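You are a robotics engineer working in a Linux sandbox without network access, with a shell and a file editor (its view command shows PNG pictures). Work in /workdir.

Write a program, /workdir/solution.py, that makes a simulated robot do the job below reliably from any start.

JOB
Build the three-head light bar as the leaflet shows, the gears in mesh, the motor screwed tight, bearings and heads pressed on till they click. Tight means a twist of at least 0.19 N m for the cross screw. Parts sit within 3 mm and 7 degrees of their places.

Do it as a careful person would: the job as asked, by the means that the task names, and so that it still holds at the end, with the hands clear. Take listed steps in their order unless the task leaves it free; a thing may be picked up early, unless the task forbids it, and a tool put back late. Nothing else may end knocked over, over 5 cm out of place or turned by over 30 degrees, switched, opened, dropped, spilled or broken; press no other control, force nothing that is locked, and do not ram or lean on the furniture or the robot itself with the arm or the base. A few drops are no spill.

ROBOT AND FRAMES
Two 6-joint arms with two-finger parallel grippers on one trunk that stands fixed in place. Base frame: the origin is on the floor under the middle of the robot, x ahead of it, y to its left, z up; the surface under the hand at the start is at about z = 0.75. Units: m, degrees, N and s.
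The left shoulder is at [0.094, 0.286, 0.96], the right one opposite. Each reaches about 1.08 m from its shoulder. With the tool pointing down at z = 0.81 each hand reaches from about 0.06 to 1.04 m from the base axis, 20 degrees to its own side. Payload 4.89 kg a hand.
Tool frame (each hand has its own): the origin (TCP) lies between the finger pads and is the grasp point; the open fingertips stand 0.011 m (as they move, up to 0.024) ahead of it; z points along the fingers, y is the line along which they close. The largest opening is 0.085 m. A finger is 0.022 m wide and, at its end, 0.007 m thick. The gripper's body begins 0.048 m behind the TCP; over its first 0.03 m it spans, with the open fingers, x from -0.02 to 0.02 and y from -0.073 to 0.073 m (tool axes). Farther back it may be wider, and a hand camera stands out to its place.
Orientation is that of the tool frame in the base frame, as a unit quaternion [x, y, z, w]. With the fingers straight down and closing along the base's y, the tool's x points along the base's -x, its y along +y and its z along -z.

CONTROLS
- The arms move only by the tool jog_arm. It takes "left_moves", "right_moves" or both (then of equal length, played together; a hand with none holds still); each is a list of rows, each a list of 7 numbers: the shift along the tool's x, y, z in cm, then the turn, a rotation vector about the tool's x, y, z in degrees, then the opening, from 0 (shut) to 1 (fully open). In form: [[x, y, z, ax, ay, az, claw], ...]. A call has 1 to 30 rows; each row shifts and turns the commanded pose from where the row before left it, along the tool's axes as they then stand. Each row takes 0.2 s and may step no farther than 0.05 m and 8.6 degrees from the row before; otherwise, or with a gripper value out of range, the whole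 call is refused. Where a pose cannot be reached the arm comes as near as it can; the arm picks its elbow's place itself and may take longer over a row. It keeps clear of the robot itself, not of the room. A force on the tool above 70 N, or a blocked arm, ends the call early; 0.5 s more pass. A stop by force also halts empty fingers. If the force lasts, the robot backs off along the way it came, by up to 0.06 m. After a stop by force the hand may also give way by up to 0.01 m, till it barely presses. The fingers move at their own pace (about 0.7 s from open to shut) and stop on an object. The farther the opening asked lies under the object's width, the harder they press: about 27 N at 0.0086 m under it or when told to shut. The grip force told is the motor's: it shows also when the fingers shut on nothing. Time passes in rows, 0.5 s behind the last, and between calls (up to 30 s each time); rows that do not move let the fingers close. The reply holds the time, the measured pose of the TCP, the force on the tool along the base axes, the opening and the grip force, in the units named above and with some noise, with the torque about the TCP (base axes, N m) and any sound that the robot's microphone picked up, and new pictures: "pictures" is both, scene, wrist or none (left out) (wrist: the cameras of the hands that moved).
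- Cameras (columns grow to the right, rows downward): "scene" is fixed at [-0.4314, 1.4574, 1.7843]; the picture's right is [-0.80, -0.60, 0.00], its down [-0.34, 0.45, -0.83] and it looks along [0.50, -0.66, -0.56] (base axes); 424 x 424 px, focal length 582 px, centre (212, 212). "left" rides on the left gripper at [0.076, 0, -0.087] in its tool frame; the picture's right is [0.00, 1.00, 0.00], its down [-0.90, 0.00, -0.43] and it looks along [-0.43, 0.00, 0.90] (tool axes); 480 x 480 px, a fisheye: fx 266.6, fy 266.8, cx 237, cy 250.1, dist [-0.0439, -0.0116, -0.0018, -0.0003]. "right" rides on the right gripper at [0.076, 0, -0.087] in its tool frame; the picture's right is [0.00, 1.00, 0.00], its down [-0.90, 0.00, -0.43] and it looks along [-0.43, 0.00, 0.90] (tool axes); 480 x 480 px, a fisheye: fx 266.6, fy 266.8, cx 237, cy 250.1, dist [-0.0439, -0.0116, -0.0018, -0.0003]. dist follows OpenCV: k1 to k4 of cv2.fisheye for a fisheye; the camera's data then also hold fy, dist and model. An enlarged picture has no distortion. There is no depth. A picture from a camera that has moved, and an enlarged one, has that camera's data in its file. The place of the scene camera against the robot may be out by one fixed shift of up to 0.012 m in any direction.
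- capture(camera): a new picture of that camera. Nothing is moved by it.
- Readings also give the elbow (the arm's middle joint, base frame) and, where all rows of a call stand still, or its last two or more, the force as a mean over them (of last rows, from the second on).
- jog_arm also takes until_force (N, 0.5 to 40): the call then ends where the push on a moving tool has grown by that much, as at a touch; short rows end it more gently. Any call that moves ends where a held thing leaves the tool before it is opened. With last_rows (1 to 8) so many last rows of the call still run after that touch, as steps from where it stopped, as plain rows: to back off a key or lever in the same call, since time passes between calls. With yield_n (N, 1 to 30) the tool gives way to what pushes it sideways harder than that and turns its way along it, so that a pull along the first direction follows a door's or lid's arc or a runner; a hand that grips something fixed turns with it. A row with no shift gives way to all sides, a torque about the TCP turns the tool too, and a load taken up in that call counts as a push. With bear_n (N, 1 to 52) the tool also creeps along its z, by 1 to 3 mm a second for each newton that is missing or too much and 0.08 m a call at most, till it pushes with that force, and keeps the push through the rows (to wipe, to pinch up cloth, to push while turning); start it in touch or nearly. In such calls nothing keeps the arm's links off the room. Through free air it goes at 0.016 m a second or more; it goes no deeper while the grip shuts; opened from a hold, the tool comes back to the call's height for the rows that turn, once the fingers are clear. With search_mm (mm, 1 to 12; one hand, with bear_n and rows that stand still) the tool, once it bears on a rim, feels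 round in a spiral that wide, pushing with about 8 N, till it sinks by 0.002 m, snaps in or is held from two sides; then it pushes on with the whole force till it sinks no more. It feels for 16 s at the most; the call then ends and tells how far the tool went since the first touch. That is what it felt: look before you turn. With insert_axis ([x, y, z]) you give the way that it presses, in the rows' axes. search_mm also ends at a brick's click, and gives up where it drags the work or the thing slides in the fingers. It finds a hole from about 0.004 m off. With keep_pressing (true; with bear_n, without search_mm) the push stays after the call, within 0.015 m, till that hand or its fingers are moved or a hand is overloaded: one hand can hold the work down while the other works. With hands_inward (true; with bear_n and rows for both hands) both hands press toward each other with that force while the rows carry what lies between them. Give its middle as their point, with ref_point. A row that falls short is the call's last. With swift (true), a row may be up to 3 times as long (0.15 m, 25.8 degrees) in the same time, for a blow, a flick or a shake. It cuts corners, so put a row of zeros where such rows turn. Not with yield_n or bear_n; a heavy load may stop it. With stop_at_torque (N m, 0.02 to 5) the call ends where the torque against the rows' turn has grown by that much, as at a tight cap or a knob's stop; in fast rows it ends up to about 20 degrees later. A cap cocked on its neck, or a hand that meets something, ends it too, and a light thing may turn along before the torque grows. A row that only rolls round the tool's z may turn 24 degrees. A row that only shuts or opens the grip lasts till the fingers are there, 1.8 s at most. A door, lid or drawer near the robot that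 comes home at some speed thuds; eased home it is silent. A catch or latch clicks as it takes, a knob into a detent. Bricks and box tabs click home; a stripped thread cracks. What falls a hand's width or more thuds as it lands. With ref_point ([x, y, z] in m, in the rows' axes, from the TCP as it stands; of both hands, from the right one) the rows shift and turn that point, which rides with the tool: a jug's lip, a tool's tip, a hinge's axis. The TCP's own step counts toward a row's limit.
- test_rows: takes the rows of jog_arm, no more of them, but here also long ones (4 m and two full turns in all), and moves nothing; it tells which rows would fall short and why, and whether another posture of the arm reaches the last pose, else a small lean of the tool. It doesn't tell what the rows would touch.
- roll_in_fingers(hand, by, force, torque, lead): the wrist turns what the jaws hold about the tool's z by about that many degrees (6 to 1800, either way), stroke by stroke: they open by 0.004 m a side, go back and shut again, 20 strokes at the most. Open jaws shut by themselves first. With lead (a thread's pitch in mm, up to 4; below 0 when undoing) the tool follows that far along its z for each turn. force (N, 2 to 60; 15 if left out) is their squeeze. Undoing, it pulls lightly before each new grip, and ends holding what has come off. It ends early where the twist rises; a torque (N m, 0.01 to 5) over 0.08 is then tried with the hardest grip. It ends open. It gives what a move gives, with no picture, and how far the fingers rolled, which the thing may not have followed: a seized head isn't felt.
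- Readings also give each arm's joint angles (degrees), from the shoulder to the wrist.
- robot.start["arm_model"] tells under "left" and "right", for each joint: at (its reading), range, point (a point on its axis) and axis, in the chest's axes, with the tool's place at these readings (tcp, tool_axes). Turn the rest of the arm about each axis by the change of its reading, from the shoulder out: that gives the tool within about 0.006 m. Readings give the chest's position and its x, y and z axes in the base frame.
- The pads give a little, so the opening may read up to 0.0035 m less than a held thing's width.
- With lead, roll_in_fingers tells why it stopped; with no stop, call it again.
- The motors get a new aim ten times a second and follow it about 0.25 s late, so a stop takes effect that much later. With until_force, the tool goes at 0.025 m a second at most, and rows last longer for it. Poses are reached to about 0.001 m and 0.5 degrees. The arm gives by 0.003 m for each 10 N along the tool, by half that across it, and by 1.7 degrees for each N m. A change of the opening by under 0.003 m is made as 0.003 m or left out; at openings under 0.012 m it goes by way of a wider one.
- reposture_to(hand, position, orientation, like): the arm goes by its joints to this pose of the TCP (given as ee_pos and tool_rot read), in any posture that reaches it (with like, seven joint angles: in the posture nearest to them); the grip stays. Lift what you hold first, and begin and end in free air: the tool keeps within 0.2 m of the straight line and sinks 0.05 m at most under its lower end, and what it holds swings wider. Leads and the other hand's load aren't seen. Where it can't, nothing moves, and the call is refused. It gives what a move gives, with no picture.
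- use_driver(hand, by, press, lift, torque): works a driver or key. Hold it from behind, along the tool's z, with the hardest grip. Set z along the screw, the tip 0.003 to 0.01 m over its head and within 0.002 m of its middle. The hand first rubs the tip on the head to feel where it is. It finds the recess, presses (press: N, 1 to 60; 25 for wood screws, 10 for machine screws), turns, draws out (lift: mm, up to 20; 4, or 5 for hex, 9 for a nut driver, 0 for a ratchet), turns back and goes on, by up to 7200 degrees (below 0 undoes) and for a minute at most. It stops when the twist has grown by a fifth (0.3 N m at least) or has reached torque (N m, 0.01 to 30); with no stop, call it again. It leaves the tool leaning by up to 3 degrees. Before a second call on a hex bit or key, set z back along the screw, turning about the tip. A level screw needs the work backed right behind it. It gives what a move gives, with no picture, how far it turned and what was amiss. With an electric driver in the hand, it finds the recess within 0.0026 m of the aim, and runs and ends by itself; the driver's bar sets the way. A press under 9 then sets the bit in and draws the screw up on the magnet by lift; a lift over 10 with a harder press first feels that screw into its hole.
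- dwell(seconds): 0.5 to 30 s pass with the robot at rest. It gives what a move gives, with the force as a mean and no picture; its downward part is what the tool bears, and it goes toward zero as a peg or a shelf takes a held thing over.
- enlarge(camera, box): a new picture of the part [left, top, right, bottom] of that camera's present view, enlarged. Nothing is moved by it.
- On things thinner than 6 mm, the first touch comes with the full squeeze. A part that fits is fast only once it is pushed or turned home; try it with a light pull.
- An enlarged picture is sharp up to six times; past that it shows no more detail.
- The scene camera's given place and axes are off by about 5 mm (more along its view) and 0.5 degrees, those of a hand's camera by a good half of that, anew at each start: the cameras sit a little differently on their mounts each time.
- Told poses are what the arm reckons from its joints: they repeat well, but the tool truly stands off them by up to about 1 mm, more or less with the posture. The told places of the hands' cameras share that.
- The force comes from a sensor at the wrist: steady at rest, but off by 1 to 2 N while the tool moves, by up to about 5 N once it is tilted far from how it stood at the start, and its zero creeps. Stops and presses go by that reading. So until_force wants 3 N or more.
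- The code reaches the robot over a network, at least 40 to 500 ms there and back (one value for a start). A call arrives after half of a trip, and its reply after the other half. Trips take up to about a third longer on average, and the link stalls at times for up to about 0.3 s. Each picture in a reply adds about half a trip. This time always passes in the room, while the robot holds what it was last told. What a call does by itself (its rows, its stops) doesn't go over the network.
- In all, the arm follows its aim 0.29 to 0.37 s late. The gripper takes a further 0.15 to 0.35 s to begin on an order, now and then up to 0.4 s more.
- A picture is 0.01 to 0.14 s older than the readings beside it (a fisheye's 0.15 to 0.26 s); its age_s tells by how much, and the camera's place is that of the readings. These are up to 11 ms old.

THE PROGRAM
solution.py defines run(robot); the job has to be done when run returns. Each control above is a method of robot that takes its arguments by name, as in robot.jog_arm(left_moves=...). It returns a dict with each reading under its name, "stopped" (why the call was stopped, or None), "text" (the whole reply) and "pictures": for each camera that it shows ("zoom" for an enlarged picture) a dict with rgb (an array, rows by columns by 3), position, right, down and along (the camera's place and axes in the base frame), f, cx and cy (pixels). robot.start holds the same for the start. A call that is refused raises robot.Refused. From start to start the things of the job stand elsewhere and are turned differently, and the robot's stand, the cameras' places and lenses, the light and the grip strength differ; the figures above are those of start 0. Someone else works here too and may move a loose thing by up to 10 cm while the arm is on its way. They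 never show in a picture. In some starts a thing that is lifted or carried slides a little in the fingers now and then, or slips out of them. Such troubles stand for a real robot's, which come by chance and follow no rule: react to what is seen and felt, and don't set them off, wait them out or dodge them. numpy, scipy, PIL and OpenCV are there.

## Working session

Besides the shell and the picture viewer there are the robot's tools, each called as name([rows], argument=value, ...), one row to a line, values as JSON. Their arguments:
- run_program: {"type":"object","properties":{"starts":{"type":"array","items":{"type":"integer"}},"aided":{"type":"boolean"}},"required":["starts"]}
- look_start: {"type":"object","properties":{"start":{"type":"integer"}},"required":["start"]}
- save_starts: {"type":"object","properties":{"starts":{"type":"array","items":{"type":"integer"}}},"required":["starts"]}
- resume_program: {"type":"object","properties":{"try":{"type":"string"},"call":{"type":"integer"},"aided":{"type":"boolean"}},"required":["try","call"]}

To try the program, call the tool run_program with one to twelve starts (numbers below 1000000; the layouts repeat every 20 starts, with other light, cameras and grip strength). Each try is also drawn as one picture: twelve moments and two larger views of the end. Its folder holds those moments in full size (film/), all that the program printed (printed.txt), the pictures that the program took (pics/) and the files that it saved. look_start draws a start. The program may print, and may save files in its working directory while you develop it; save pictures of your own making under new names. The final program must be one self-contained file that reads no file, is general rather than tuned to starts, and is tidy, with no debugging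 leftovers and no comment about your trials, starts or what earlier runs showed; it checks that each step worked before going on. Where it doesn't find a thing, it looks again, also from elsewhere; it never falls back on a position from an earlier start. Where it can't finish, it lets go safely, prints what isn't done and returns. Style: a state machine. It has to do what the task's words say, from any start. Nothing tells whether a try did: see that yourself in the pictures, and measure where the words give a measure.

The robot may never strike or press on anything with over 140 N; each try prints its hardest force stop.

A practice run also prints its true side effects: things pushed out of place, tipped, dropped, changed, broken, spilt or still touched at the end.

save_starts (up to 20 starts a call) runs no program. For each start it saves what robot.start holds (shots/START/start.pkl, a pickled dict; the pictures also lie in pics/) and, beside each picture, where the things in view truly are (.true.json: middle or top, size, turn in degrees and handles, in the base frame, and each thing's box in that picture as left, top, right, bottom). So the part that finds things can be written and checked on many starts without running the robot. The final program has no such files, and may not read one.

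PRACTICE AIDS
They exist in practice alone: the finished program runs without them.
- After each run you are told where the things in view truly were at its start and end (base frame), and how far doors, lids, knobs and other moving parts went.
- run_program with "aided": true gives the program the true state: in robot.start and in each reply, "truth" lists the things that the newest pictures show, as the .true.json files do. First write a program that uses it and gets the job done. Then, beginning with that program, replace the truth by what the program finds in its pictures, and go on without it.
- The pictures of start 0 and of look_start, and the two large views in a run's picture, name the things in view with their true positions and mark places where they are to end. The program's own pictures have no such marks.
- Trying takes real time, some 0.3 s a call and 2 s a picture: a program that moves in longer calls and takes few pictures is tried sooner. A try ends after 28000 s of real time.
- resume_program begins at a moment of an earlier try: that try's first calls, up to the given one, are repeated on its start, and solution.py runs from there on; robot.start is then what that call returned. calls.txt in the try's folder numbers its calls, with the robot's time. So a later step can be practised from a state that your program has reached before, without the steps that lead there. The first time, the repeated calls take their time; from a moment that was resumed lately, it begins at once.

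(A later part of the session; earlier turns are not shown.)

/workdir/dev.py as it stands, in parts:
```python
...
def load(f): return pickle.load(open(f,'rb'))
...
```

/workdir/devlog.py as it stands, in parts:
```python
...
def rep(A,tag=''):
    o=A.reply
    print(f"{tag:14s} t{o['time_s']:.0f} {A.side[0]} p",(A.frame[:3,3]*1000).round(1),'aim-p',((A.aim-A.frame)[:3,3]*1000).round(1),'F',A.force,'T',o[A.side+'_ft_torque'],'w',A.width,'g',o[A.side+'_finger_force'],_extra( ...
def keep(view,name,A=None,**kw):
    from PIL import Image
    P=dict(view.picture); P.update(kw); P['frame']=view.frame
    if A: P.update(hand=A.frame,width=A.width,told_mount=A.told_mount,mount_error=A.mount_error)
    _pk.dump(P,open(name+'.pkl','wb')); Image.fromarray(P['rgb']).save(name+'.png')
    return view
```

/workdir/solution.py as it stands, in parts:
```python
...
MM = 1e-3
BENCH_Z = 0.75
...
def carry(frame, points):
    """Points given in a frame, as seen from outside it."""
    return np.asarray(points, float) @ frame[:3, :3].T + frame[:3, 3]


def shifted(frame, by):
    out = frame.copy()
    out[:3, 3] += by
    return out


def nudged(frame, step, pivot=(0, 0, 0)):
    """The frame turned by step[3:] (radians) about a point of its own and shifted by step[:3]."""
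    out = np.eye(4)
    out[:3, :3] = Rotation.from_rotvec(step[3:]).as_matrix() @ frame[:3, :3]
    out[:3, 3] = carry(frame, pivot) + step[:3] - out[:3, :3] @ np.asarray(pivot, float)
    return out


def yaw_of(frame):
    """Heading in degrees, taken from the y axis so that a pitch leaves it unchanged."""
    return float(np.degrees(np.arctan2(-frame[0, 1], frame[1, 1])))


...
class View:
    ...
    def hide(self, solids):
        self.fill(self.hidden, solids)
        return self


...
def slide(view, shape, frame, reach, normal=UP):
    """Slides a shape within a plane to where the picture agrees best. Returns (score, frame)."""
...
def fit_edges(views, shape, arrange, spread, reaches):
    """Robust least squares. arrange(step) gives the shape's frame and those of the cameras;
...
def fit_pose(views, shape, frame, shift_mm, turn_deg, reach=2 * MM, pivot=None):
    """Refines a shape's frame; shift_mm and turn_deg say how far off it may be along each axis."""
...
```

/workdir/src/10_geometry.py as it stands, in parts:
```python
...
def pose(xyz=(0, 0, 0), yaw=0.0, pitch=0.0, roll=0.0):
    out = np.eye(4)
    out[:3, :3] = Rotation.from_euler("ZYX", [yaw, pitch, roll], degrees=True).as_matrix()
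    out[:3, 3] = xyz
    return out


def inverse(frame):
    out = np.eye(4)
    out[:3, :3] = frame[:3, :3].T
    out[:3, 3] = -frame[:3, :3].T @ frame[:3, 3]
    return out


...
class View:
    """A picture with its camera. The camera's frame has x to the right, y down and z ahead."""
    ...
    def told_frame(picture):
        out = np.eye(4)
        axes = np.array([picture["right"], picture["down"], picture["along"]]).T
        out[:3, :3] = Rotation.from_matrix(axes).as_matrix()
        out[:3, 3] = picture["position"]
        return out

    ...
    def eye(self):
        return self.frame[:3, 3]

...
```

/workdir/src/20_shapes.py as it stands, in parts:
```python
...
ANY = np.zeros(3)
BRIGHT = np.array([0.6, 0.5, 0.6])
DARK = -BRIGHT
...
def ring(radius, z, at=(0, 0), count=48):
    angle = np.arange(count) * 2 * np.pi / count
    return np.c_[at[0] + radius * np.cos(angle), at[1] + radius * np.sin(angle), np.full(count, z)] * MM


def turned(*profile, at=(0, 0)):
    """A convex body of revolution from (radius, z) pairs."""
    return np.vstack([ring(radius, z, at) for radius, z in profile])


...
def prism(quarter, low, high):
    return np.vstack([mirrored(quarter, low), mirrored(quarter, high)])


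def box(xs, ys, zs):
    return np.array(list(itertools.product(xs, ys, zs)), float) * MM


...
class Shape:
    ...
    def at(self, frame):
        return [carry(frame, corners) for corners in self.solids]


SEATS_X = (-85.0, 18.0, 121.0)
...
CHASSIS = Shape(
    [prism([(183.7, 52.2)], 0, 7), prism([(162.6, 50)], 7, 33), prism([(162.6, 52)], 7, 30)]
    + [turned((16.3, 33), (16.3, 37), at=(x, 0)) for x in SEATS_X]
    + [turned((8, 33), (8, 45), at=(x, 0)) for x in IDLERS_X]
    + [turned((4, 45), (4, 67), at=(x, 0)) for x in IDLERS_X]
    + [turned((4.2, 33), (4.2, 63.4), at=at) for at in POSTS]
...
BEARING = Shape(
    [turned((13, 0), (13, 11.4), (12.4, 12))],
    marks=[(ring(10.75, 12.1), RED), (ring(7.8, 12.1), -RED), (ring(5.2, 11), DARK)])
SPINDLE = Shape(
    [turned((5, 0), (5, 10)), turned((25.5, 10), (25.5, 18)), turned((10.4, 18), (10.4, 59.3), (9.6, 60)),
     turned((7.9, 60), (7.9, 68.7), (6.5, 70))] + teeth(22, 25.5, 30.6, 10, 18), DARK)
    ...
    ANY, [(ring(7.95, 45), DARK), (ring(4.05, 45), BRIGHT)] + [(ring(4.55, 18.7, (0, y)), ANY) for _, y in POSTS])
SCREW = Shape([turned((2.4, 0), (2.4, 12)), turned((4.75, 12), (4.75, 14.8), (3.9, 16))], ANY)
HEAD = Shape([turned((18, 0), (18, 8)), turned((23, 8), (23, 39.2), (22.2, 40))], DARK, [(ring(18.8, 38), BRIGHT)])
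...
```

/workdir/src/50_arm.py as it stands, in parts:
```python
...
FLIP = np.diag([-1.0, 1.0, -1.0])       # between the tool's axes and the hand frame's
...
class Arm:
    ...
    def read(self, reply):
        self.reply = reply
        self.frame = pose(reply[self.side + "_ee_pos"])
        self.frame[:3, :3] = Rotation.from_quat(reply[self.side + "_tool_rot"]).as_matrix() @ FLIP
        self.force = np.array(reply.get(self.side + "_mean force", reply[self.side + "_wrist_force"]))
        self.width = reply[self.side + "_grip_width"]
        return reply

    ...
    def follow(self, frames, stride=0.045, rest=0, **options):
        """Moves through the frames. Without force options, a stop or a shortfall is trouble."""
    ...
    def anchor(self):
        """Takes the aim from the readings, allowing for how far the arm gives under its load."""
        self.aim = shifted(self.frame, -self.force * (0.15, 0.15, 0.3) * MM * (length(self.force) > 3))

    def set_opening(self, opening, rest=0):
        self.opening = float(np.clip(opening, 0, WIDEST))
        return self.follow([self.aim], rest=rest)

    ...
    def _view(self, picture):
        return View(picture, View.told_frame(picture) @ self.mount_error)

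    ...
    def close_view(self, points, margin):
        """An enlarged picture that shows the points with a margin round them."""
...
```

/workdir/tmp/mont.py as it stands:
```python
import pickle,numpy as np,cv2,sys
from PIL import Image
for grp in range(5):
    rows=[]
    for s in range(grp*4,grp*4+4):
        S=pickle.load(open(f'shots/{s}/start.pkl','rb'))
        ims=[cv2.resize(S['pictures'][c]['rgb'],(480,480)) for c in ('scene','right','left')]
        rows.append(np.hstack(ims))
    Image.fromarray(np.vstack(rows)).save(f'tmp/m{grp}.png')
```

```bash
cd /workdir && cat src/30_fit.py src/50_arm.py devlog.py dev.py mont.py; cat exp1.py
```

```text
# ---------------------------------------------------------------------------------------------
# Fitting a shape to the edges in pictures
# ---------------------------------------------------------------------------------------------

@dataclass
class Edges:
    points: np.ndarray      # on the shape, in its own frame
    pixels: np.ndarray
    normals: np.ndarray     # outward, in the picture
    cues: np.ndarray


def loop_edges(view, frame, loop, spacing):
    """Evenly spaced points round a closed loop, with their pixels and outward normals."""
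    flat = np.clip(view.project(carry(frame, loop)), -4000, 4000)
    steps = np.roll(flat, -1, 0) - flat
    sizes = np.linalg.norm(steps, axis=1) + 1e-9
    ends = np.cumsum(sizes)
    count = int(np.clip(ends[-1] / spacing, 12, 1500))
    along = (np.arange(count) + 0.5) * ends[-1] / count
    side = np.searchsorted(ends, along)
    share = 1 - (ends[side] - along) / sizes[side]
    points = loop[side] + (np.roll(loop, -1, 0) - loop)[side] * share[:, None]
    sense = np.sign(np.sum(flat[:, 0] * steps[:, 1] - flat[:, 1] * steps[:, 0]))
    normals = sense * steps[side][:, ::-1] * (1, -1) / sizes[side, None]
    return points, view.project(carry(frame, points)), normals


def expected_edges(view, shape, frame, spacing=4.0):
    """The edges of a shape that should show in a view."""
    solids = shape.at(frame)
    blank = np.zeros_like(view.hidden)
    hidden = cv2.dilate(view.hidden, np.ones((7, 7), np.uint8))
    hidden[:4] = hidden[-4:] = hidden[:, :4] = hidden[:, -4:] = 1
    loops = []
    if shape.outline is not None:
        body = view.fill(blank.copy(), solids)
        for own, placed in zip(shape.solids, solids):
            order = cv2.convexHull(view.project(placed).astype(np.float32), returnPoints=False)
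            loops.append((own[order[:, 0]], shape.outline, body))
    eye = carry(inverse(frame), view.eye)
    covers = {}
    for loop, cue in shape.marks:
        level = loop[0, 2]
        if eye[2] - level > 0.2 * length(eye - loop.mean(0)):
            if level not in covers:
                covers[level] = view.fill(blank.copy(), [placed for own, placed in zip(shape.solids, solids)
                                                         if own[:, 2].min() > level - 0.5 * MM])
            loops.append((loop, cue, covers[level]))
    found = [(np.zeros((0, 3)), np.zeros((0, 2)), np.zeros((0, 2)), np.zeros((0, 3)))]
    for loop, cue, cover in loops:
        points, pixels, normals = loop_edges(view, frame, loop, spacing)
        free = ((sample(hidden, pixels, cv2.INTER_NEAREST, 1) == 0)
                & (sample(cover, pixels + 2 * normals, cv2.INTER_NEAREST) == 0))
        found.append((points[free], pixels[free], normals[free], np.tile(cue, (free.sum(), 1))))
    return Edges(*map(np.vstack, zip(*found)))


def contrast(step, cues):
    """How strongly colour steps (edge, place, channel) answer to their edges' cues."""
    wanted = np.einsum("epc,ec->ep", step, cues)
    return np.where(cues.any(1)[:, None], wanted, np.linalg.norm(step, axis=2))


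def find_edges(image, edges, reach):
    """For each expected edge: how far out the picture's edge lies (pixels), and how strong it is."""
    reach = int(np.ceil(reach))
    offsets = np.arange(-reach - 2, reach + 3)
    profile = sample(image, edges.pixels[:, None] + edges.normals[:, None] * offsets[None, :, None])
    strength = contrast(profile[:, :-2] - profile[:, 2:], edges.cues)
    before, here, after = strength[:, :-2], strength[:, 1:-1], strength[:, 2:]
    offsets = offsets[2:-2]
    peaks = np.where((here >= before) & (here > after), np.maximum(here, 0), 0)
    best = np.arange(len(here)), (np.sqrt(peaks) * np.exp(-0.7 * (offsets / reach) ** 2)).argmax(1)
    bend = np.minimum(before[best] - 2 * here[best] + after[best], -1e-6)
    return offsets[best[1]] + np.clip((before[best] - after[best]) / (2 * bend), -0.5, 0.5), peaks[best]


def slide(view, shape, frame, reach, normal=UP):
    """Slides a shape within a plane to where the picture agrees best. Returns (score, frame)."""
    edges = expected_edges(view, shape, frame, spacing=7.0)
    if len(edges.points) < 12:
        return 0.0, frame
    middle = carry(frame, edges.points.mean(0))
    scale = view.pixels_per_metre(middle)
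    count = int(np.clip(reach * scale / 2.5, 2, 22))
    stride = max(reach * scale / count, 1.5)
    image = view.smooth(0.5 * stride)
    plane = np.linalg.svd(np.atleast_2d(normal))[2][1:]
    grid = np.linspace(-reach, reach, 2 * count + 1)
    moves = np.stack(np.meshgrid(grid, grid), -1).reshape(-1, 2) @ plane
    moves = moves[np.linalg.norm(moves, axis=1) <= reach * 1.01]
    some = slice(None, None, 1 + len(edges.points) // 250)
    pixels = view.project(carry(frame, edges.points[some])[:, None] + moves)
    across = stride * edges.normals[some, None]
    step = sample(image, pixels - across) - sample(image, pixels + across)
    inside = np.abs(pixels - view.size / 2).max(2) < view.size / 2 - stride - 1
    scores = (np.clip(contrast(step, edges.cues[some]) / 40, 0, 1) * inside).mean(0)
    return float(scores.max()), shifted(frame, moves[scores.argmax()])


@dataclass
class Fit:
    frame: np.ndarray
    match: float            # share of the expected edges that the pictures show
    step: np.ndarray        # the fitted numbers


def fit_edges(views, shape, arrange, spread, reaches):
    """Robust least squares. arrange(step) gives the shape's frame and those of the cameras;
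    spread says how far each number of the step is expected to stray from zero."""
    images = [view.smooth(1.0) for view in views]
    spread = np.asarray(spread, float)
    step = np.zeros(len(spread))

    def place(trial):
        frame, cameras = arrange(trial)
        for view, camera in zip(views, cameras):
            view.frame = camera
        return frame

    def observe(reach):
        frame, seen = place(step), []
        for view, image in zip(views, images):
            edges = expected_edges(view, shape, frame)
            if len(edges.points):
                span = max(reach * view.pixels_per_metre(carry(frame, edges.points.mean(0))), 2.0)
                seen.append((view, edges, span, *find_edges(image, edges, span)))
        return seen

    def misses(trial, seen):
        frame = place(trial)
        return np.concatenate([((view.project(carry(frame, e.points)) - e.pixels) * e.normals).sum(1) - offset
                               for view, e, _, offset, _ in seen])

    for reach in reaches:
        seen = observe(reach)
        if not seen:
            return Fit(place(step), 0.0, step)
        trust = np.concatenate([np.clip((strength - 4) / 25, 0, 1) for *_, strength in seen])
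        spans = np.concatenate([np.full(len(offset), span) for _, _, span, offset, _ in seen])
        miss = misses(step, seen)
        slopes = np.array([(misses(step + 1e-5 * unit, seen) - miss) / 1e-5 for unit in np.eye(len(step))]).T
        change = np.zeros(len(step))
        for width in (1.0, 0.5, 0.3, 0.25, 0.25):
            weight = 0.15 * trust / (1 + ((miss + slopes @ change) / (width * spans)) ** 2) ** 2
            normal = slopes.T @ (weight[:, None] * slopes) + np.diag(spread ** -2.0)
            change = -np.linalg.solve(normal, slopes.T @ (weight * miss) + step / spread ** 2)
        step = step + change
    hits = [(np.abs(offset) < max(1.3, span / 2)) & (strength > 7)
            for _, _, span, offset, strength in observe(0.6 * MM)]
    return Fit(place(step), float(np.concatenate(hits).mean()) if hits else 0.0, step)


def fit_pose(views, shape, frame, shift_mm, turn_deg, reach=2 * MM, pivot=None):
    """Refines a shape's frame; shift_mm and turn_deg say how far off it may be along each axis."""
    pivot = shape.middle if pivot is None else pivot
    cameras = [view.frame for view in views]
    spread = np.r_[np.multiply(shift_mm, MM), np.radians(turn_deg)]
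    reaches = [*np.geomspace(reach, 0.5 * MM, 4), 0.4 * MM]
    return fit_edges(views, shape, lambda step: (nudged(frame, step, pivot), cameras), spread, reaches)


# ---------------------------------------------------------------------------------------------
# One arm with its gripper and camera
# ---------------------------------------------------------------------------------------------

FLIP = np.diag([-1.0, 1.0, -1.0])       # between the tool's axes and the hand frame's
WIDEST = 0.085
CALL_ROWS = 30


class Trouble(Exception):
    """A step did not go as planned."""


class Arm:
    def __init__(self, robot, side):
        self.robot, self.side = robot, side
        self.read(robot.start)
        self.aim = self.frame.copy()
        self.opening = min(self.width, WIDEST)
        self.lens = robot.start["pictures"][side]
        self.told_mount = inverse(self.frame) @ View.told_frame(self.lens)
        self.mount_error = np.eye(4)
        self.calibrated = False
        self._take_model(robot.start["arm_model"][side], np.array(robot.start["chest position"]))

    def _take_model(self, model, chest):
        points, across = np.array(model["point"]), np.array(model["axis"][1])
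        links = np.diff(points[[1, 3, 4]], axis=0)
        self.base = chest + points[0]
        self.span = np.linalg.norm(links - np.outer(links @ across, across), axis=1).sum()
        self.side_offset = (points[6] - points[0]) @ across
        self.wrist_link = abs((points[6] - points[5]) @ model["axis"][5])
        self.hand_length = abs((points[5] - model["tcp"]) @ model["axis"][6])

    def read(self, reply):
        self.reply = reply
        self.frame = pose(reply[self.side + "_ee_pos"])
        self.frame[:3, :3] = Rotation.from_quat(reply[self.side + "_tool_rot"]).as_matrix() @ FLIP
        self.force = np.array(reply.get(self.side + "_mean force", reply[self.side + "_wrist_force"]))
        self.width = reply[self.side + "_grip_width"]
        return reply

    # -- moving

    def row(self, start, end):
        step = inverse(start) @ end
        turn = Rotation.from_matrix(step[:3, :3]).as_rotvec(degrees=True)
        return [*(100 * FLIP @ step[:3, 3]).tolist(), *(FLIP @ turn).tolist(), float(self.opening / WIDEST)]

    def rows(self, frames, stride):
        """Rows that lead from the present aim through the frames, no longer than the stride."""
        marks = [self.aim]
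        for end in frames:
            start = marks[-1]
            move = np.r_[end[:3, 3] - start[:3, 3], Rotation.from_matrix(end[:3, :3] @ start[:3, :3].T).as_rotvec()]
            count = int(np.ceil(max(length(move[:3]) / stride, np.degrees(length(move[3:])) / 8.4, 1)))
            marks += [nudged(start, move * k / count) for k in range(1, count + 1)]
        return [self.row(a, b) for a, b in zip(marks, marks[1:])]

    def follow(self, frames, stride=0.045, rest=0, **options):
        """Moves through the frames. Without force options, a stop or a shortfall is trouble."""
        rows = self.rows([*frames, *[frames[-1]] * rest], stride)
        self.aim = frames[-1].copy()
        for first in range(0, len(rows), CALL_ROWS):
            moves = {self.side + "_moves": rows[first:first + CALL_ROWS]}
            reply = self.read(self.robot.jog_arm(**moves, **options))
            if reply["stopped"] or options:
                self.anchor()
                if not options:
                    raise Trouble(f"the {self.side} arm stopped: {reply['stopped']}")
                break
        return reply

    def anchor(self):
        """Takes the aim from the readings, allowing for how far the arm gives under its load."""
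        self.aim = shifted(self.frame, -self.force * (0.15, 0.15, 0.3) * MM * (length(self.force) > 3))

    def set_opening(self, opening, rest=0):
        self.opening = float(np.clip(opening, 0, WIDEST))
        return self.follow([self.aim], rest=rest)

    # -- looking

    @property
    def mount(self):
        return self.told_mount @ self.mount_error

    def _view(self, picture):
        return View(picture, View.told_frame(picture) @ self.mount_error)

    def wide_view(self):
        return self._view(self.robot.capture(camera=self.side)["pictures"][self.side])

    def close_view(self, points, margin):
        """An enlarged picture that shows the points with a margin round them."""
        camera = View(self.lens, self.frame @ self.mount)
        points = np.atleast_2d(points)
        pixels = camera.project(points)
        extra = margin * camera.pixels_per_metre(points.mean(0))
        low = np.clip(pixels.min(0) - extra, (95, 45), (355, 400))
        high = np.clip(pixels.max(0) + extra, low + 30, (385, 430))
        reply = self.robot.enlarge(camera=self.side, box=[int(round(v)) for v in (*low, *high)])
        return self._view(reply["pictures"]["zoom"])


# ---- development only ----
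import pickle as _pk, time as _time
def _extra(o):
    return [l for l in o['text'].split('\n') if not l.startswith(('left_','right_','chest','time_s','left joints allow','right joints allow','taken')) and 'has an f, cx' not in l]
def rep(A,tag=''):
    o=A.reply
    print(f"{tag:14s} t{o['time_s']:.0f} {A.side[0]} p",(A.frame[:3,3]*1000).round(1),'aim-p',((A.aim-A.frame)[:3,3]*1000).round(1),'F',A.force,'T',o[A.side+'_ft_torque'],'w',A.width,'g',o[A.side+'_finger_force'],_extra(o) or '')
def keep(view,name,A=None,**kw):
    from PIL import Image
    P=dict(view.picture); P.update(kw); P['frame']=view.frame
    if A: P.update(hand=A.frame,width=A.width,told_mount=A.told_mount,mount_error=A.mount_error)
    _pk.dump(P,open(name+'.pkl','wb')); Image.fromarray(P['rgb']).save(name+'.png')
    return view
import glob,pickle,json,sys,time
from PIL import Image
for _f in sorted(glob.glob('/workdir/src/[1-8]*.py')): exec(compile(open(_f).read(),_f,'exec'))
np.set_printoptions(precision=3,suppress=True,linewidth=170)
def load(f): return pickle.load(open(f,'rb'))
def overlay(view,shape,frame,k=2,im=None,gamma=0.7):
    if im is None:
        im=cv2.resize(view.picture['rgb'],None,fx=k,fy=k,interpolation=cv2.INTER_CUBIC); im=(255*(im/255)**gamma).astype(np.uint8)
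        c,_=cv2.findContours(cv2.resize(view.hidden,None,fx=k,fy=k),cv2.RETR_LIST,cv2.CHAIN_APPROX_SIMPLE); cv2.drawContours(im,c,-1,(0,200,255),1)
    e=expected_edges(view,shape,frame)
    for p in e.pixels: cv2.circle(im,tuple(np.round(((p+0.5)*k-0.5)*16).astype(int)),12,(255,0,255),-1,cv2.LINE_AA,4)
    return im
def sheet(ims,cols,out='/workdir/tmp/a.png',size=None):
    ims=[cv2.resize(i,(size,size),interpolation=cv2.INTER_AREA) if size else i for i in ims]
    while len(ims)%cols: ims.append(np.zeros_like(ims[0]))
    Image.fromarray(np.vstack([np.hstack(ims[i:i+cols]) for i in range(0,len(ims),cols)])).save(out)
import sys,numpy as np,cv2
from PIL import Image
# usage: mont.py out cols rot size files...
out=sys.argv[1]; cols=int(sys.argv[2]); rot=int(sys.argv[3]); sz=int(sys.argv[4]); fs=sys.argv[5:]
ims=[]
for f in fs:
    a=np.array(Image.open(f).convert('RGB'))
    if rot: a=a[::-1,::-1]
    a=cv2.resize(a,(sz,sz),interpolation=cv2.INTER_CUBIC if sz>a.shape[0] else cv2.INTER_AREA).copy()
    cv2.putText(a,f.split('/')[-1][:-4],(3,14),0,0.5,(255,255,0),1)
    ims.append(a)
while len(ims)%cols: ims.append(np.zeros_like(ims[0]))
Image.fromarray(np.vstack([np.hstack(ims[i:i+cols]) for i in range(0,len(ims),cols)])).save(out)
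def run(robot):
    L=Arm(robot,'left'); R=Arm(robot,'right')
    print(L.base,L.span,L.side_offset,L.wrist_link,L.hand_length,R.side_offset)
    # reach map
    for z in (0.775,0.90):
      for yaw in (0,90,-90,170):
        line=''
        for y in (0.2,0.3,0.38,0.46,0.56):
            fr=[pose([0.45,y,z+0.1],yaw)]+[pose([x,y,z],yaw) for x in np.arange(0.40,0.15,-0.01)]
            rows=[L.row(a,b) for a,b in zip([L.aim]+fr,fr)]
            t=robot.test_rows(left_moves=rows)['text']
            print(z,yaw,y,t[:60],'...',t[t.find('('):][:110])
    # right cam calibration on head + screw
    k=0
    for X,rad in (([0.6204,-0.2527,0.775],0.035),):
        for yaw,h,pit,off in ((0,0.08,0,0.076),(90,0.08,0,0.076),(-90,0.08,0,0.076),(-150,0.08,0,0.076),(0,0.22,0,0.076),(-90,0.22,0,0.0),(0,0.07,0,-0.03),(0,0.07,-40,-0.08),(-90,0.07,-40,-0.08)):
            if yaw==-90 and pit: yaw=-45
            F=pose(np.r_[X[:2],0.75+h],yaw)@pose([off,0,0],0,pit)
            R.follow([shifted(R.aim,[0,0,max(0,0.87-R.aim[2,3])]),shifted(F,[0,0,max(0,0.87-F[2,3])]),F],rest=4)
            keep(R.close_view(X,rad),f'head{k}',R); k+=1
    k=0
    X=[0.646,-0.1055,0.758]
    for yaw,h,pit,off in ((90,0.03,0,-0.06),(90,0.04,-35,-0.06),(180,0.04,0,0.0)):
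        F=pose(np.r_[X[:2],0.75+h],yaw)@pose([off,0.04*(yaw==180),0],0,pit)
        R.follow([shifted(R.aim,[0,0,0.05]),pose([0.6,-0.2,0.88],(yaw_of(R.aim)+yaw)/2),shifted(F,[0,0,0.08]),F],rest=4)
        keep(R.close_view(X,0.012),f'screw{k}',R); k+=1
    R.follow([shifted(R.aim,[0,-0.03,0.1]),pose([0.5,-0.15,0.95],90),pose([0.5,-0.08,0.99],90,-64)],rest=3)
    for yaw,ops in ((90,(0.085,0.045,0.02,0.0)),(0,(0.03,))):
        L.follow([pose([0.5,0.15,0.9],yaw)],rest=2)
        for op in ops:
            L.set_opening(op,rest=3); rep(L,'open')
            keep(R.close_view([0.5,0.15,0.96],0.105),f'grip{yaw}_{op*1000:.0f}',R,other=L.frame,ow=L.width)
            if yaw==90: keep(L.close_view(L.frame[:3,3],0.055),f'own{op*1000:.0f}',L)
    keep(R.wide_view(),'wide',R,other=L.frame,ow=L.width)
```

View /workdir/start0/pics/000_scene.png

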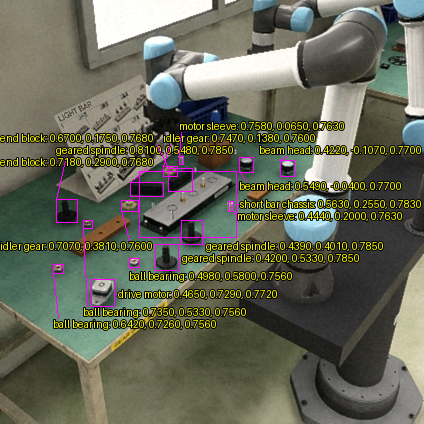

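```bash
cd /workdir && python3 -c "
import json,glob
for f in sorted(glob.glob('shots/0/pics/*.true.json')):
    d=json.load(open(f)); print(f, type(d))
    for t in (d if isinstance(d,list) else d.get('things',d)): print('  ',t)
    break
"; ls runs/004_start0 runs/005_start0 runs/007_start0 | head -120 | tr '\n' ' '; ls tmp pics
```

```text
shots/0/pics/000_left.true.json <class 'dict'>
   {'name': 'short bar chassis', 'centre': [0.563, 0.255, 0.783], 'size': [0.368, 0.104, 0.067], 'yaw': -89.0, 'tilt': 0, 'foot_top_z': [0.75, 0.817], 'box': [41, 173, 266, 254]}
   {'name': 'geared spindle', 'centre': [0.81, 0.548, 0.785], 'size': [0.061, 0.061, 0.07], 'yaw': 124.0, 'tilt': 0, 'foot_top_z': [0.75, 0.82], 'box': [296, 326, 328, 366]}
   {'name': 'geared spindle', 'centre': [0.439, 0.401, 0.785], 'size': [0.061, 0.061, 0.07], 'yaw': 64.0, 'tilt': 0, 'foot_top_z': [0.75, 0.82], 'box': [213, 100, 261, 145]}
   {'name': 'geared spindle', 'centre': [0.42, 0.533, 0.785], 'size': [0.061, 0.061, 0.07], 'yaw': -135.0, 'tilt': 0, 'foot_top_z': [0.75, 0.82], 'box': [311, 91, 362, 141]}
   {'name': 'idler gear', 'centre': [0.707, 0.381, 0.76], 'size': [0.05, 0.051, 0.02], 'yaw': -46.0, 'tilt': 0, 'foot_top_z': [0.75, 0.77], 'box': [210, 281, 240, 307]}
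   {'name': 'motor sleeve', 'centre': [0.444, 0.2, 0.763], 'size': [0.016, 0.016, 0.027], 'yaw': 49.0, 'tilt': 0, 'foot_top_z': [0.75, 0.777], 'box': [87, 130, 107, 146]}
   {'name': 'end block', 'centre': [0.718, 0.29, 0.768], 'size': [0.02, 0.104, 0.036], 'yaw': -57.0, 'tilt': 0, 'foot_top_z': [0.75, 0.786], 'box': [143, 274, 195, 333]}
   {'name': 'idler gear', 'centre': [0.747, 0.138, 0.76], 'size': [0.05, 0.051, 0.02], 'yaw': -29.0, 'tilt': 0, 'foot_top_z': [0.75, 0.77], 'box': [87, 294, 112, 319]}
   {'name': 'motor sleeve', 'centre': [0.758, 0.065, 0.763], 'size': [0.016, 0.016, 0.027], 'yaw': -44.0, 'tilt': 0, 'foot_top_z': [0.75, 0.777], 'box': [65, 303, 78, 319]}
   {'name': 'end block', 'centre': [0.67, 0.175, 0.768], 'size': [0.02, 0.104, 0.036], 'yaw': 2.0, 'tilt': 0, 'foot_top_z': [0.75, 0.786], 'box': [74, 265, 134, 290]}
   {'name': 'drive motor', 'centre': [0.465, 0.729, 0.772], 'size': [0.042, 0.092, 0.045], 'yaw': -157.0, 'tilt': 0, 'foot_top_z': [0.75, 0.795], 'box': [411, 143, 457, 188]}
   {'name': 'ball bearing', 'centre': [0.498, 0.58, 0.756], 'size': [0.026, 0.026, 0.012], 'yaw': -11.0, 'tilt': 0, 'foot_top_z': [0.75, 0.762], 'box': [349, 162, 370, 183]}
   {'name': 'beam head', 'centre': [0.422, -0.107, 0.77], 'size': [0.046, 0.046, 0.04], 'yaw': 120.0, 'tilt': 0, 'foot_top_z': [0.75, 0.79], 'box': [-27, 142, 1, 180]}
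   {'name': 'ball bearing', 'centre': [0.735, 0.533, 0.756], 'size': [0.026, 0.026, 0.012], 'yaw': -36.0, 'tilt': 0, 'foot_top_z': [0.75, 0.762], 'box': [304, 298, 321, 316]}
   {'name': 'beam head', 'centre': [0.549, -0.04, 0.77], 'size': [0.046, 0.046, 0.04], 'yaw': -2.0, 'tilt': 0, 'foot_top_z': [0.75, 0.79], 'box': [-3, 201, 22, 232]}
   {'name': 'ball bearing', 'centre': [0.642, 0.726, 0.756], 'size': [0.026, 0.026, 0.012], 'yaw': -75.0, 'tilt': 0, 'foot_top_z': [0.75, 0.762], 'box': [406, 251, 419, 267]}
runs/004_start0: bearing_side.pkl bearing_side.png bearing_top.pkl bearing_top.png block_side.pkl block_side.png block_top.pkl block_top.png calls.txt film film.png idler_side.pkl idler_side.png idler_top.pkl idler_top.png mid_side.pkl mid_side.png mid_top.pkl mid_top.png motor_side.pkl motor_side.png motor_top.pkl motor_top.png pics posts_side.pkl posts_side.png posts_top.pkl posts_top.png printed.txt sleeve_side.pkl sleeve_side.png sleeve_top.pkl sleeve_top.png solution.py spindle_side.pkl spindle_side.png spindle_top.pkl spindle_top.png  runs/005_start0: calls.txt ch0.pkl ch0.png ch1.pkl ch1.png ch10.pkl ch10.png ch2.pkl ch2.png ch3.pkl ch3.png ch4.pkl ch4.png ch5.pkl ch5.png ch6.pkl ch6.png ch7.pkl ch7.png ch8.pkl ch8.png ch9.pkl ch9.png driver_side.pkl driver_side.png driver_side2.pkl driver_side2.png driver_top.pkl driver_top.png film film.png head_side.pkl head_side.png head_top.pkl head_top.png pics printed.txt screw_side.pkl screw_side.png screw_top.pkl screw_top.png solution.py  runs/007_start0: calls.txt film film.png grip0_30.pkl grip0_30.png grip90_0.pkl grip90_0.png grip90_20.pkl grip90_20.png grip90_45.pkl grip90_45.png grip90_85.pkl grip90_85.png head0.pkl head0.png head1.pkl head1.png head2.pkl head2.png head3.pkl head3.png head4.pkl head4.png head5.pkl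 head5.png head6.pkl head6.png head7.pkl head7.png head8.pkl head8.png own0.pkl own0.png own20.pkl own20.png pics:

tmp:
a.png
b.png
m0.png
m1.png
m2.png
m3.png
m4.png
meas.py
mont.py
mont2.py
t1.py
t2.py
t3.py
t4.py
t5.py
truth.py
```

```bash
cd /workdir && python3 mont.py tmp/a.png 5 1 300 runs/004_start0/{bearing_side,spindle_side,idler_side,sleeve_side,motor_side,motor_top,block_side,posts_side,mid_side,mid_top}.png runs/005_start0/{head_side,screw_side,screw_top,driver_side,driver_top}.png
```

```text
(no output)
```

View /workdir/tmp/a.png

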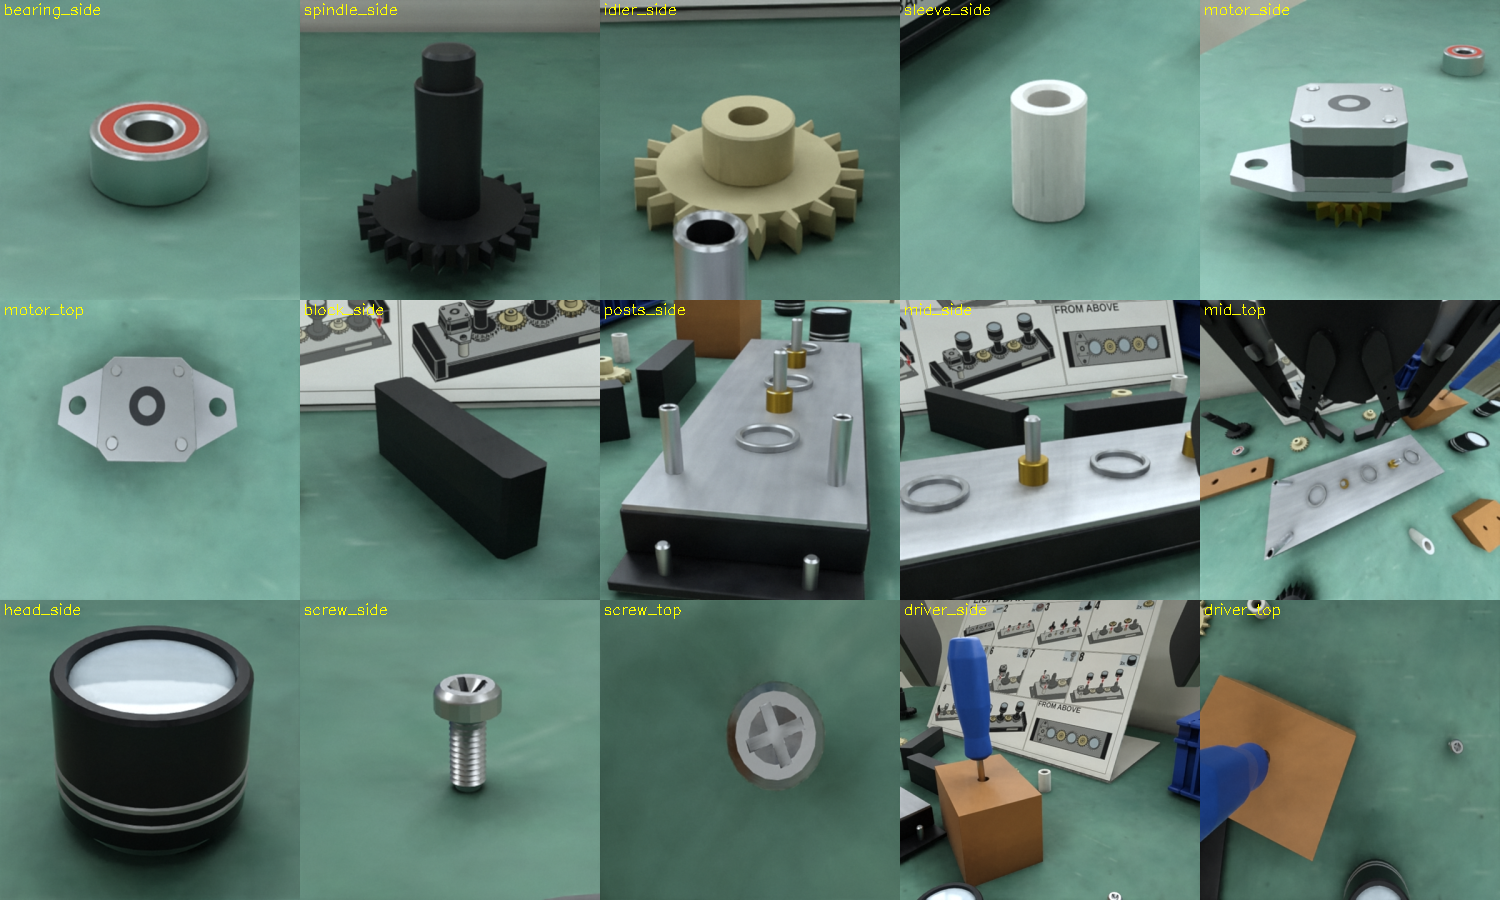

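```bash
cd /workdir && cat > tmp/t6.py <<'E'
exec(open('/workdir/dev.py').read())
def hand(P):
    if 'hand' in P: return P['hand']
    F=pose(P['tp']); F[:3,:3]=Rotation.from_quat(P['tq']).as_matrix()@FLIP; return F
for fs in (sorted(glob.glob('runs/007_start0/head*.pkl'))+sorted(glob.glob('runs/007_start0/screw*.pkl')), sorted(glob.glob('runs/005_start0/ch*.pkl'))):
    Ps=[load(f) for f in fs]
    print([k for k in Ps[0] if k!='rgb'])
    Hs=[hand(P) for P in Ps]; Cs=[View.told_frame(P) for P in Ps]
    A=np.vstack([np.c_[H[:3,:3],np.eye(3)] for H in Hs]); b=np.concatenate([C[:3,3]-H[:3,3] for H,C in zip(Hs,Cs)])
    x=np.linalg.solve(A.T@A+np.diag([0,0,0,1e-3,1e-3,1e-3]),A.T@b); print(x*1000); print(((A@x-b)*1000).reshape(-1,3).T)
    R0=Hs[0][:3,:3].T@Cs[0][:3,:3]
    print(np.array([Rotation.from_matrix(H[:3,:3].T@C[:3,:3]@R0.T).as_rotvec()*1000 for H,C in zip(Hs,Cs)]).T)
    print(Ps[1]['position'],Ps[1]['right'],Ps[1].get('tp'),Ps[1].get('tq'))
for s in range(6):
    S=load(f'shots/{s}/start.pkl')
    for side in ('left','right'):
        F=pose(S[side+'_ee_pos']); F[:3,:3]=Rotation.from_quat(S[side+'_tool_rot']).as_matrix()@FLIP
        M=inverse(F)@View.told_frame(S['pictures'][side]); print(s,side,M[:3,3]*1000,Rotation.from_matrix(M[:3,:3]).as_euler('ZYX',degrees=True),S['pictures'][side]['f'])
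E
python3 tmp/t6.py
```

```text
['position', 'right', 'down', 'along', 'f', 'cx', 'cy', 'age_s', 'frame', 'hand', 'width', 'told_mount', 'mount_error']
[-76.364   0.139  86.571   0.935  -1.036  -0.754]
[[ 0.171  0.025  0.136  0.282 -0.03  -0.256 -0.056  0.127 -0.457  0.19  -0.032 -0.101]
 [ 0.103  0.2   -0.04  -0.087 -0.003 -0.005  0.256  0.014 -0.127 -0.267  0.084 -0.128]
 [-0.084  0.017  0.039  0.077  0.015 -0.108  0.069  0.219 -0.011 -0.109 -0.139  0.016]]
[[ 0.    -1.957  0.16  -0.87  -0.018 -0.543 -0.154  0.222 -0.386 -1.535 -1.46  -0.837]
 [ 0.    -0.715 -0.529 -0.036 -1.159  1.738  0.193 -1.079  0.704  0.131 -0.12  -1.161]
 [ 0.     0.575 -0.769 -0.803 -1.892 -1.356 -1.281 -0.637 -2.632 -2.063 -0.48  -1.276]]
[ 0.621 -0.254  0.916] [-1.     0.001  0.001] None None
['position', 'right', 'down', 'along', 'f', 'cx', 'cy', 'age_s', 'tp', 'tq']
[-76.297  -0.034  85.99   -0.426  -0.302   0.973]
[[ 0.177 -0.008  0.181  0.433 -0.198 -0.198 -0.198  0.036  0.059 -0.119 -0.166]
 [-0.236  0.016  0.138 -0.031 -0.184 -0.184  0.216 -0.056  0.066  0.01   0.246]
 [-0.038 -0.071  0.045 -0.151  0.011  0.011  0.011 -0.222  0.385 -0.14   0.156]]
[[ 0.    -1.705 -0.362 -1.776 -1.496 -1.496 -1.393 -0.728 -2.091 -0.741  0.059]
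 [ 0.    -0.294  0.859  1.553 -0.381 -0.381 -0.567  0.525 -0.577  0.934  1.137]
 [ 0.     1.76   0.402  1.638  0.431  0.431  0.618  0.469  0.417 -1.282  0.039]]
[0.563 0.343 0.956] [-1.     0.001 -0.001] [0.563 0.42  0.87 ] [-0.706  0.708  0.002  0.002]
0 left [-76.7  -0.2  86.8] [ 89.995  -0.046 154.493] 266.6
0 right [-75.4  -1.2  86.4] [ 90.032  -0.035 154.537] 266.6
1 left [-76.1  -0.4  87.2] [ 90.063   0.078 154.621] 266.6
1 right [-75.3     0.828  86.002] [ 90.062  -0.014 154.673] 266.6
2 left [-76.427  -0.221  86.953] [ 90.028  -0.037 154.559] 266.6
2 right [-76.902  -1.046  85.6  ] [ 89.971   0.059 154.545] 266.6
3 left [-76.9   0.3  86.8] [ 90.015   0.055 154.539] 266.6
3 right [-77.328  -0.8    85.955] [ 89.954   0.017 154.626] 266.6
4 left [-76.8   0.   86.9] [ 89.904  -0.013 154.498] 266.6
4 right [-75.8    -1.671  85.697] [ 89.945  -0.073 154.514] 266.6
5 left [-76.525   0.279  87.054] [ 89.973   0.005 154.59 ] 266.6
5 right [-77.7  -0.8  86. ] [ 90.063   0.066 154.527] 266.6
```

```bash
cd /workdir && python3 - <<'E'
import re
s=open('src/20_shapes.py').read()
a=s.index('SCREW = Shape'); 
s=s[:a]+'''SCREW = Shape([turned((2.1, 0), (2.85, 1.2), (2.85, 14)), turned((5.35, 14), (5.35, 17.1), (4.4, 18.2))], ANY,
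              [(ring(4.4, 18.2), BRIGHT)])
HEAD = Shape([turned((17, 0), (23, 6), (23, 38.8), (21.8, 40))], DARK)
BLOCK = Shape([prism([(9.7, 50.4), (8.4, 51.7)], 0, 36)], DARK)


def finger_reach(opening):
    """How far the fingertips stand ahead of the TCP."""
    return np.sqrt(0.0572 ** 2 - (opening / 2 - 0.0057) ** 2) - 0.0331


def hand_shape(opening):
    half, tip = opening / 2 / MM, -finger_reach(opening) / MM
    finger = [box((-11, 11), (half, half + 7), (tip, tip + 37.5)),
              box((-7.5, 7.5), (half + 7, half + 13), (tip + 6.5, tip + 43)),
              np.vstack([box((-14, 14), (half + 4, half + 31), [tip + 43]), box((-18, 18), (12, 68), (70, 88))])]
    return Shape(finger + [solid * (1, -1, 1) for solid in finger]
                 + [box((-20, 20), (-40, 40), (48, 100)), turned((38, 100), (42, 190)),
                    box((30, 55), (-15, 15), (82, 130)), box((-97, -38), (-13, 13), (80, 130))])
'''
open('src/20_shapes.py','w').write(s)
s=open('src/50_arm.py').read()
s=s.replace('''        self.calibrated = False
''','''        self.calibrated = False
        self.sightings = []
''')
a=s.index('    def _view(self')
b=s.index('    def wide_view')
s=s[:a]+'''    def _view(self, picture):
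        """The told places of camera and TCP differ by a lever on the hand and by a fixed shift,
        which is taken out so that what is seen lies in the arm's own coordinates."""
        told = View.told_frame(picture)
        self.sightings.append((np.c_[self.frame[:3, :3], np.eye(3)], told[:3, 3] - self.frame[:3, 3]))
        terms, offsets = map(np.concatenate, zip(*self.sightings, (np.eye(3, 6), CAMERA_AT)))
        drift = np.linalg.lstsq(terms, offsets, rcond=None)[0][3:]
        view = View(picture, shifted(told, -drift) @ self.mount_error)
        return view.hide(hand_shape(self.width).at(self.frame)[:-2])

'''+s[b:]
s=s.replace('''WIDEST = 0.085
''','''CAMERA_AT = np.array([-0.0764, 0.0, 0.087])
WIDEST = 0.085
''')
open('src/50_arm.py','w').write(s)
E
cat > exp1.py <<'E'
def calibrate(A,ch):
    views=[]
    c=carry(ch,[0.018,0,0.13]); y0=yaw_of(ch)
    for yaw,off in ((y0+90-110,0),(y0+90,0),(y0+90+110,0),(y0+90,-0.11)):
        F=shifted(pose(c,yaw),ch[:3,0]*off)
        A.follow([F],rest=4)
        views.append(A.close_view(shifted(F,[0,0,-0.095])[:3,3]-0.02*F[:3,0],0.075))
    fr=[]
    for v in views:
        f=slide(v,CHASSIS,ch,0.012)[1]; f=fit_pose([v],CHASSIS,f,(5,5,4),(0.5,0.5,2),reach=3*MM); fr.append(f.frame)
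        print('cal view',f.match,(f.frame[:3,3]*1000).round(2),round(yaw_of(f.frame),2))
    cams=[v.frame for v in views]
    def arrange(s):
        e=nudged(np.eye(4),s[6:]); return nudged(ch,s[:6]),[c@e for c in cams]
    from scipy.optimize import least_squares
    pts=box((-60,60),(-50,50),(33,))
    spread=np.array([.02,.02,.0004,.001,.001,.1,.004,.004,.004,.008,.008,.008])
    def res(s):
        f,cs=arrange(s)
        return np.r_[np.concatenate([(carry(c2@inverse(c1)@g,pts)-carry(f,pts)).ravel() for c1,c2,g in zip(cams,cs,fr)])/0.0005,s/spread]
    s0=least_squares(res,np.zeros(12),x_scale=spread).x
    fit=fit_edges(views,CHASSIS,lambda s:arrange(s+s0),spread,[1.5*MM,1*MM,.6*MM,.5*MM])
    print('cal',fit.match,(s0*1000).round(2),((s0+fit.step)*1000).round(2))
    A.mount_error=nudged(np.eye(4),(s0+fit.step)[6:])
    for k,v in enumerate(views): keep(v,f'cal_{A.side}{k}',A,ch=fit.frame)
    return fit.frame
def go(A,F,z=0.90,rest=3):
    A.follow([shifted(A.aim,[0,0,max(0,z-A.aim[2,3])]),pose((A.aim[:3,3]+F[:3,3])/2*[1,1,0]+[0,0,max(z,F[2,3])],(yaw_of(A.aim)+yaw_of(F))/2),shifted(F,[0,0,max(0,z-F[2,3])]),F],rest=rest)
def pick(A,name,shape,xy,pyaw,period,width,tipz,hyaw,rel=None,z=0.90):
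    P=pose([*xy,BENCH_Z],pyaw)
    A.opening=min(WIDEST,width+0.03)
    gz=tipz+finger_reach(width)
    go(A,pose([*xy,BENCH_Z+shape.height+0.055],hyaw),z)
    v=A.close_view(carry(P,shape.middle),shape.reach+0.008)
    sc,P=slide(v,shape,P,0.006)
    if period:
        best=max((slide(v,shape,P@pose(yaw=a),0.002) for a in np.linspace(-.5,.5,8,endpoint=False)*min(period,20)),key=lambda r:r[0]); P=best[1]
    f=fit_pose([v],shape,P,(3,3,0.3),(0.01,0.01,4 if period else 0.01)); P=f.frame
    keep(v,name+'_look',A,part=P)
    print(name,'look',round(f.match,2),(P[:3,3]*1000).round(1),round(yaw_of(P),1))
    if period: 
        P=P@pose(yaw=period*round((hyaw+rel-yaw_of(P))/period)); hyaw=yaw_of(P)-rel
    G=pose([*P[:2,3],BENCH_Z+gz],hyaw)
    A.opening=width+0.012
    A.follow([shifted(G,[0,0,shape.height-tipz+0.008])],rest=1); A.follow([G],stride=0.015,rest=2); rep(A,' down')
    A.set_opening(0,rest=2); rep(A,' grip')
    held=inverse(A.frame)@P; held[1,3]=0
    A.follow([shifted(G,[0,0,0.03])],stride=0.015)
    return held
def place(A,name,shape,held,ch,T,period,gap=0.012,z=0.90,margin=0.062):
    F=ch@T@inverse(held)
    if not period: F=pose(F[:3,3],0)
    F=pose((ch@T)[:3,3],yaw_of(ch@T)-(yaw_of(held) if period else 0))@pose(-held[:3,3])
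    go(A,shifted(F,[0,0,gap]),z,rest=4); rep(A,' hover')
    P=A.frame@held
    v=A.close_view(carry(P,shape.middle),shape.reach+0.003)
    f=fit_pose([v],shape,P,(1,1,0.4),(1,1,3 if period else .01)); 
    keep(v,name+'_held',A,part=f.frame,prior=P)
    h2=inverse(A.frame)@f.frame
    print(' held',round(f.match,2),(held[:3,3]*1000).round(2),(h2[:3,3]*1000).round(2),'axis',np.degrees(h2[:2,2]).round(2),'yaw',round(yaw_of(held),1),round(yaw_of(h2),1))
    v=A.close_view((ch@T)[:3,3],margin); v.hide(shape.at(f.frame))
    g=fit_pose([v],CHASSIS,ch,(3,3,0.7),(0.1,0.1,1),pivot=T[:3,3]); 
    keep(v,name+'_site',A,part=f.frame,ch=g.frame)
    print(' site',round(g.match,2),(g.step*1000).round(2))
    d=(g.frame@T)[:3,3]-f.frame[:3,3]
    print(' corr',(d*1000).round(2))
    return shifted(A.aim,d),g.frame
def seat(A,F,above,force,name):
    A.follow([shifted(F,[0,0,above+0.003])],rest=2); rep(A,' above')
    for k,fo in enumerate(force):
        A.follow([shifted(F,[0,0,-0.002-0.0003*fo])],stride=0.002,until_force=fo); rep(A,f' push{fo}'); print('   left',round((A.frame[2,3]-F[2,3])*1000,2))
        A.read(A.robot.dwell(seconds=0.5)); rep(A,'  dwell'); A.anchor()
def release(A,width,name,ch,T):
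    A.set_opening(width+0.012,rest=1); rep(A,' open')
    A.follow([shifted(A.aim,[0,0,0.05])],stride=0.02,rest=2); rep(A,' up')
    keep(A.close_view((ch@T)[:3,3]+[0,0,0.01],0.05),name+'_done',A,ch=ch)
def run(robot):
    L=Arm(robot,'left')
    ch=pose([0.563,0.255,BENCH_Z],-89)
    ch=calibrate(L,ch)
    for k,xy in enumerate(([.498,.58],[.735,.533],[.642,.726])):
        n=f'bearing{k}'; T=pose([SEATS_X[k]*MM,0,0.033],90)
        held=pick(L,n,BEARING,xy,0,0,0.026,0.0052,0)
        F,ch=place(L,n,BEARING,held,ch,T,0,gap=0.016)
        seat(L,F,0.004,[(5,25),(30,),(4,5,5,5,5,5)][k],n); release(L,0.026,n,ch,T)
    for k,xy in enumerate(([.439,.401],[.42,.533],[.81,.548])):
        n=f'spindle{k}'; T=pose([SEATS_X[k]*MM,0,0.035],0)
        held=pick(L,n,SPINDLE,xy,0,360/22,0.0208,0.036,0,rel=-90,z=0.93)
        F,ch=place(L,n,SPINDLE,held,ch,T,1,gap=0.018,z=0.93)
        seat(L,F,0.010,[(5,10),(6,),(6,)][k],n); release(L,0.0208,n,ch,T)
E
cat src/[1-5]*.py devlog.py exp1.py > solution.py; python3 -c "import solution"
```

```text
(no output)
```

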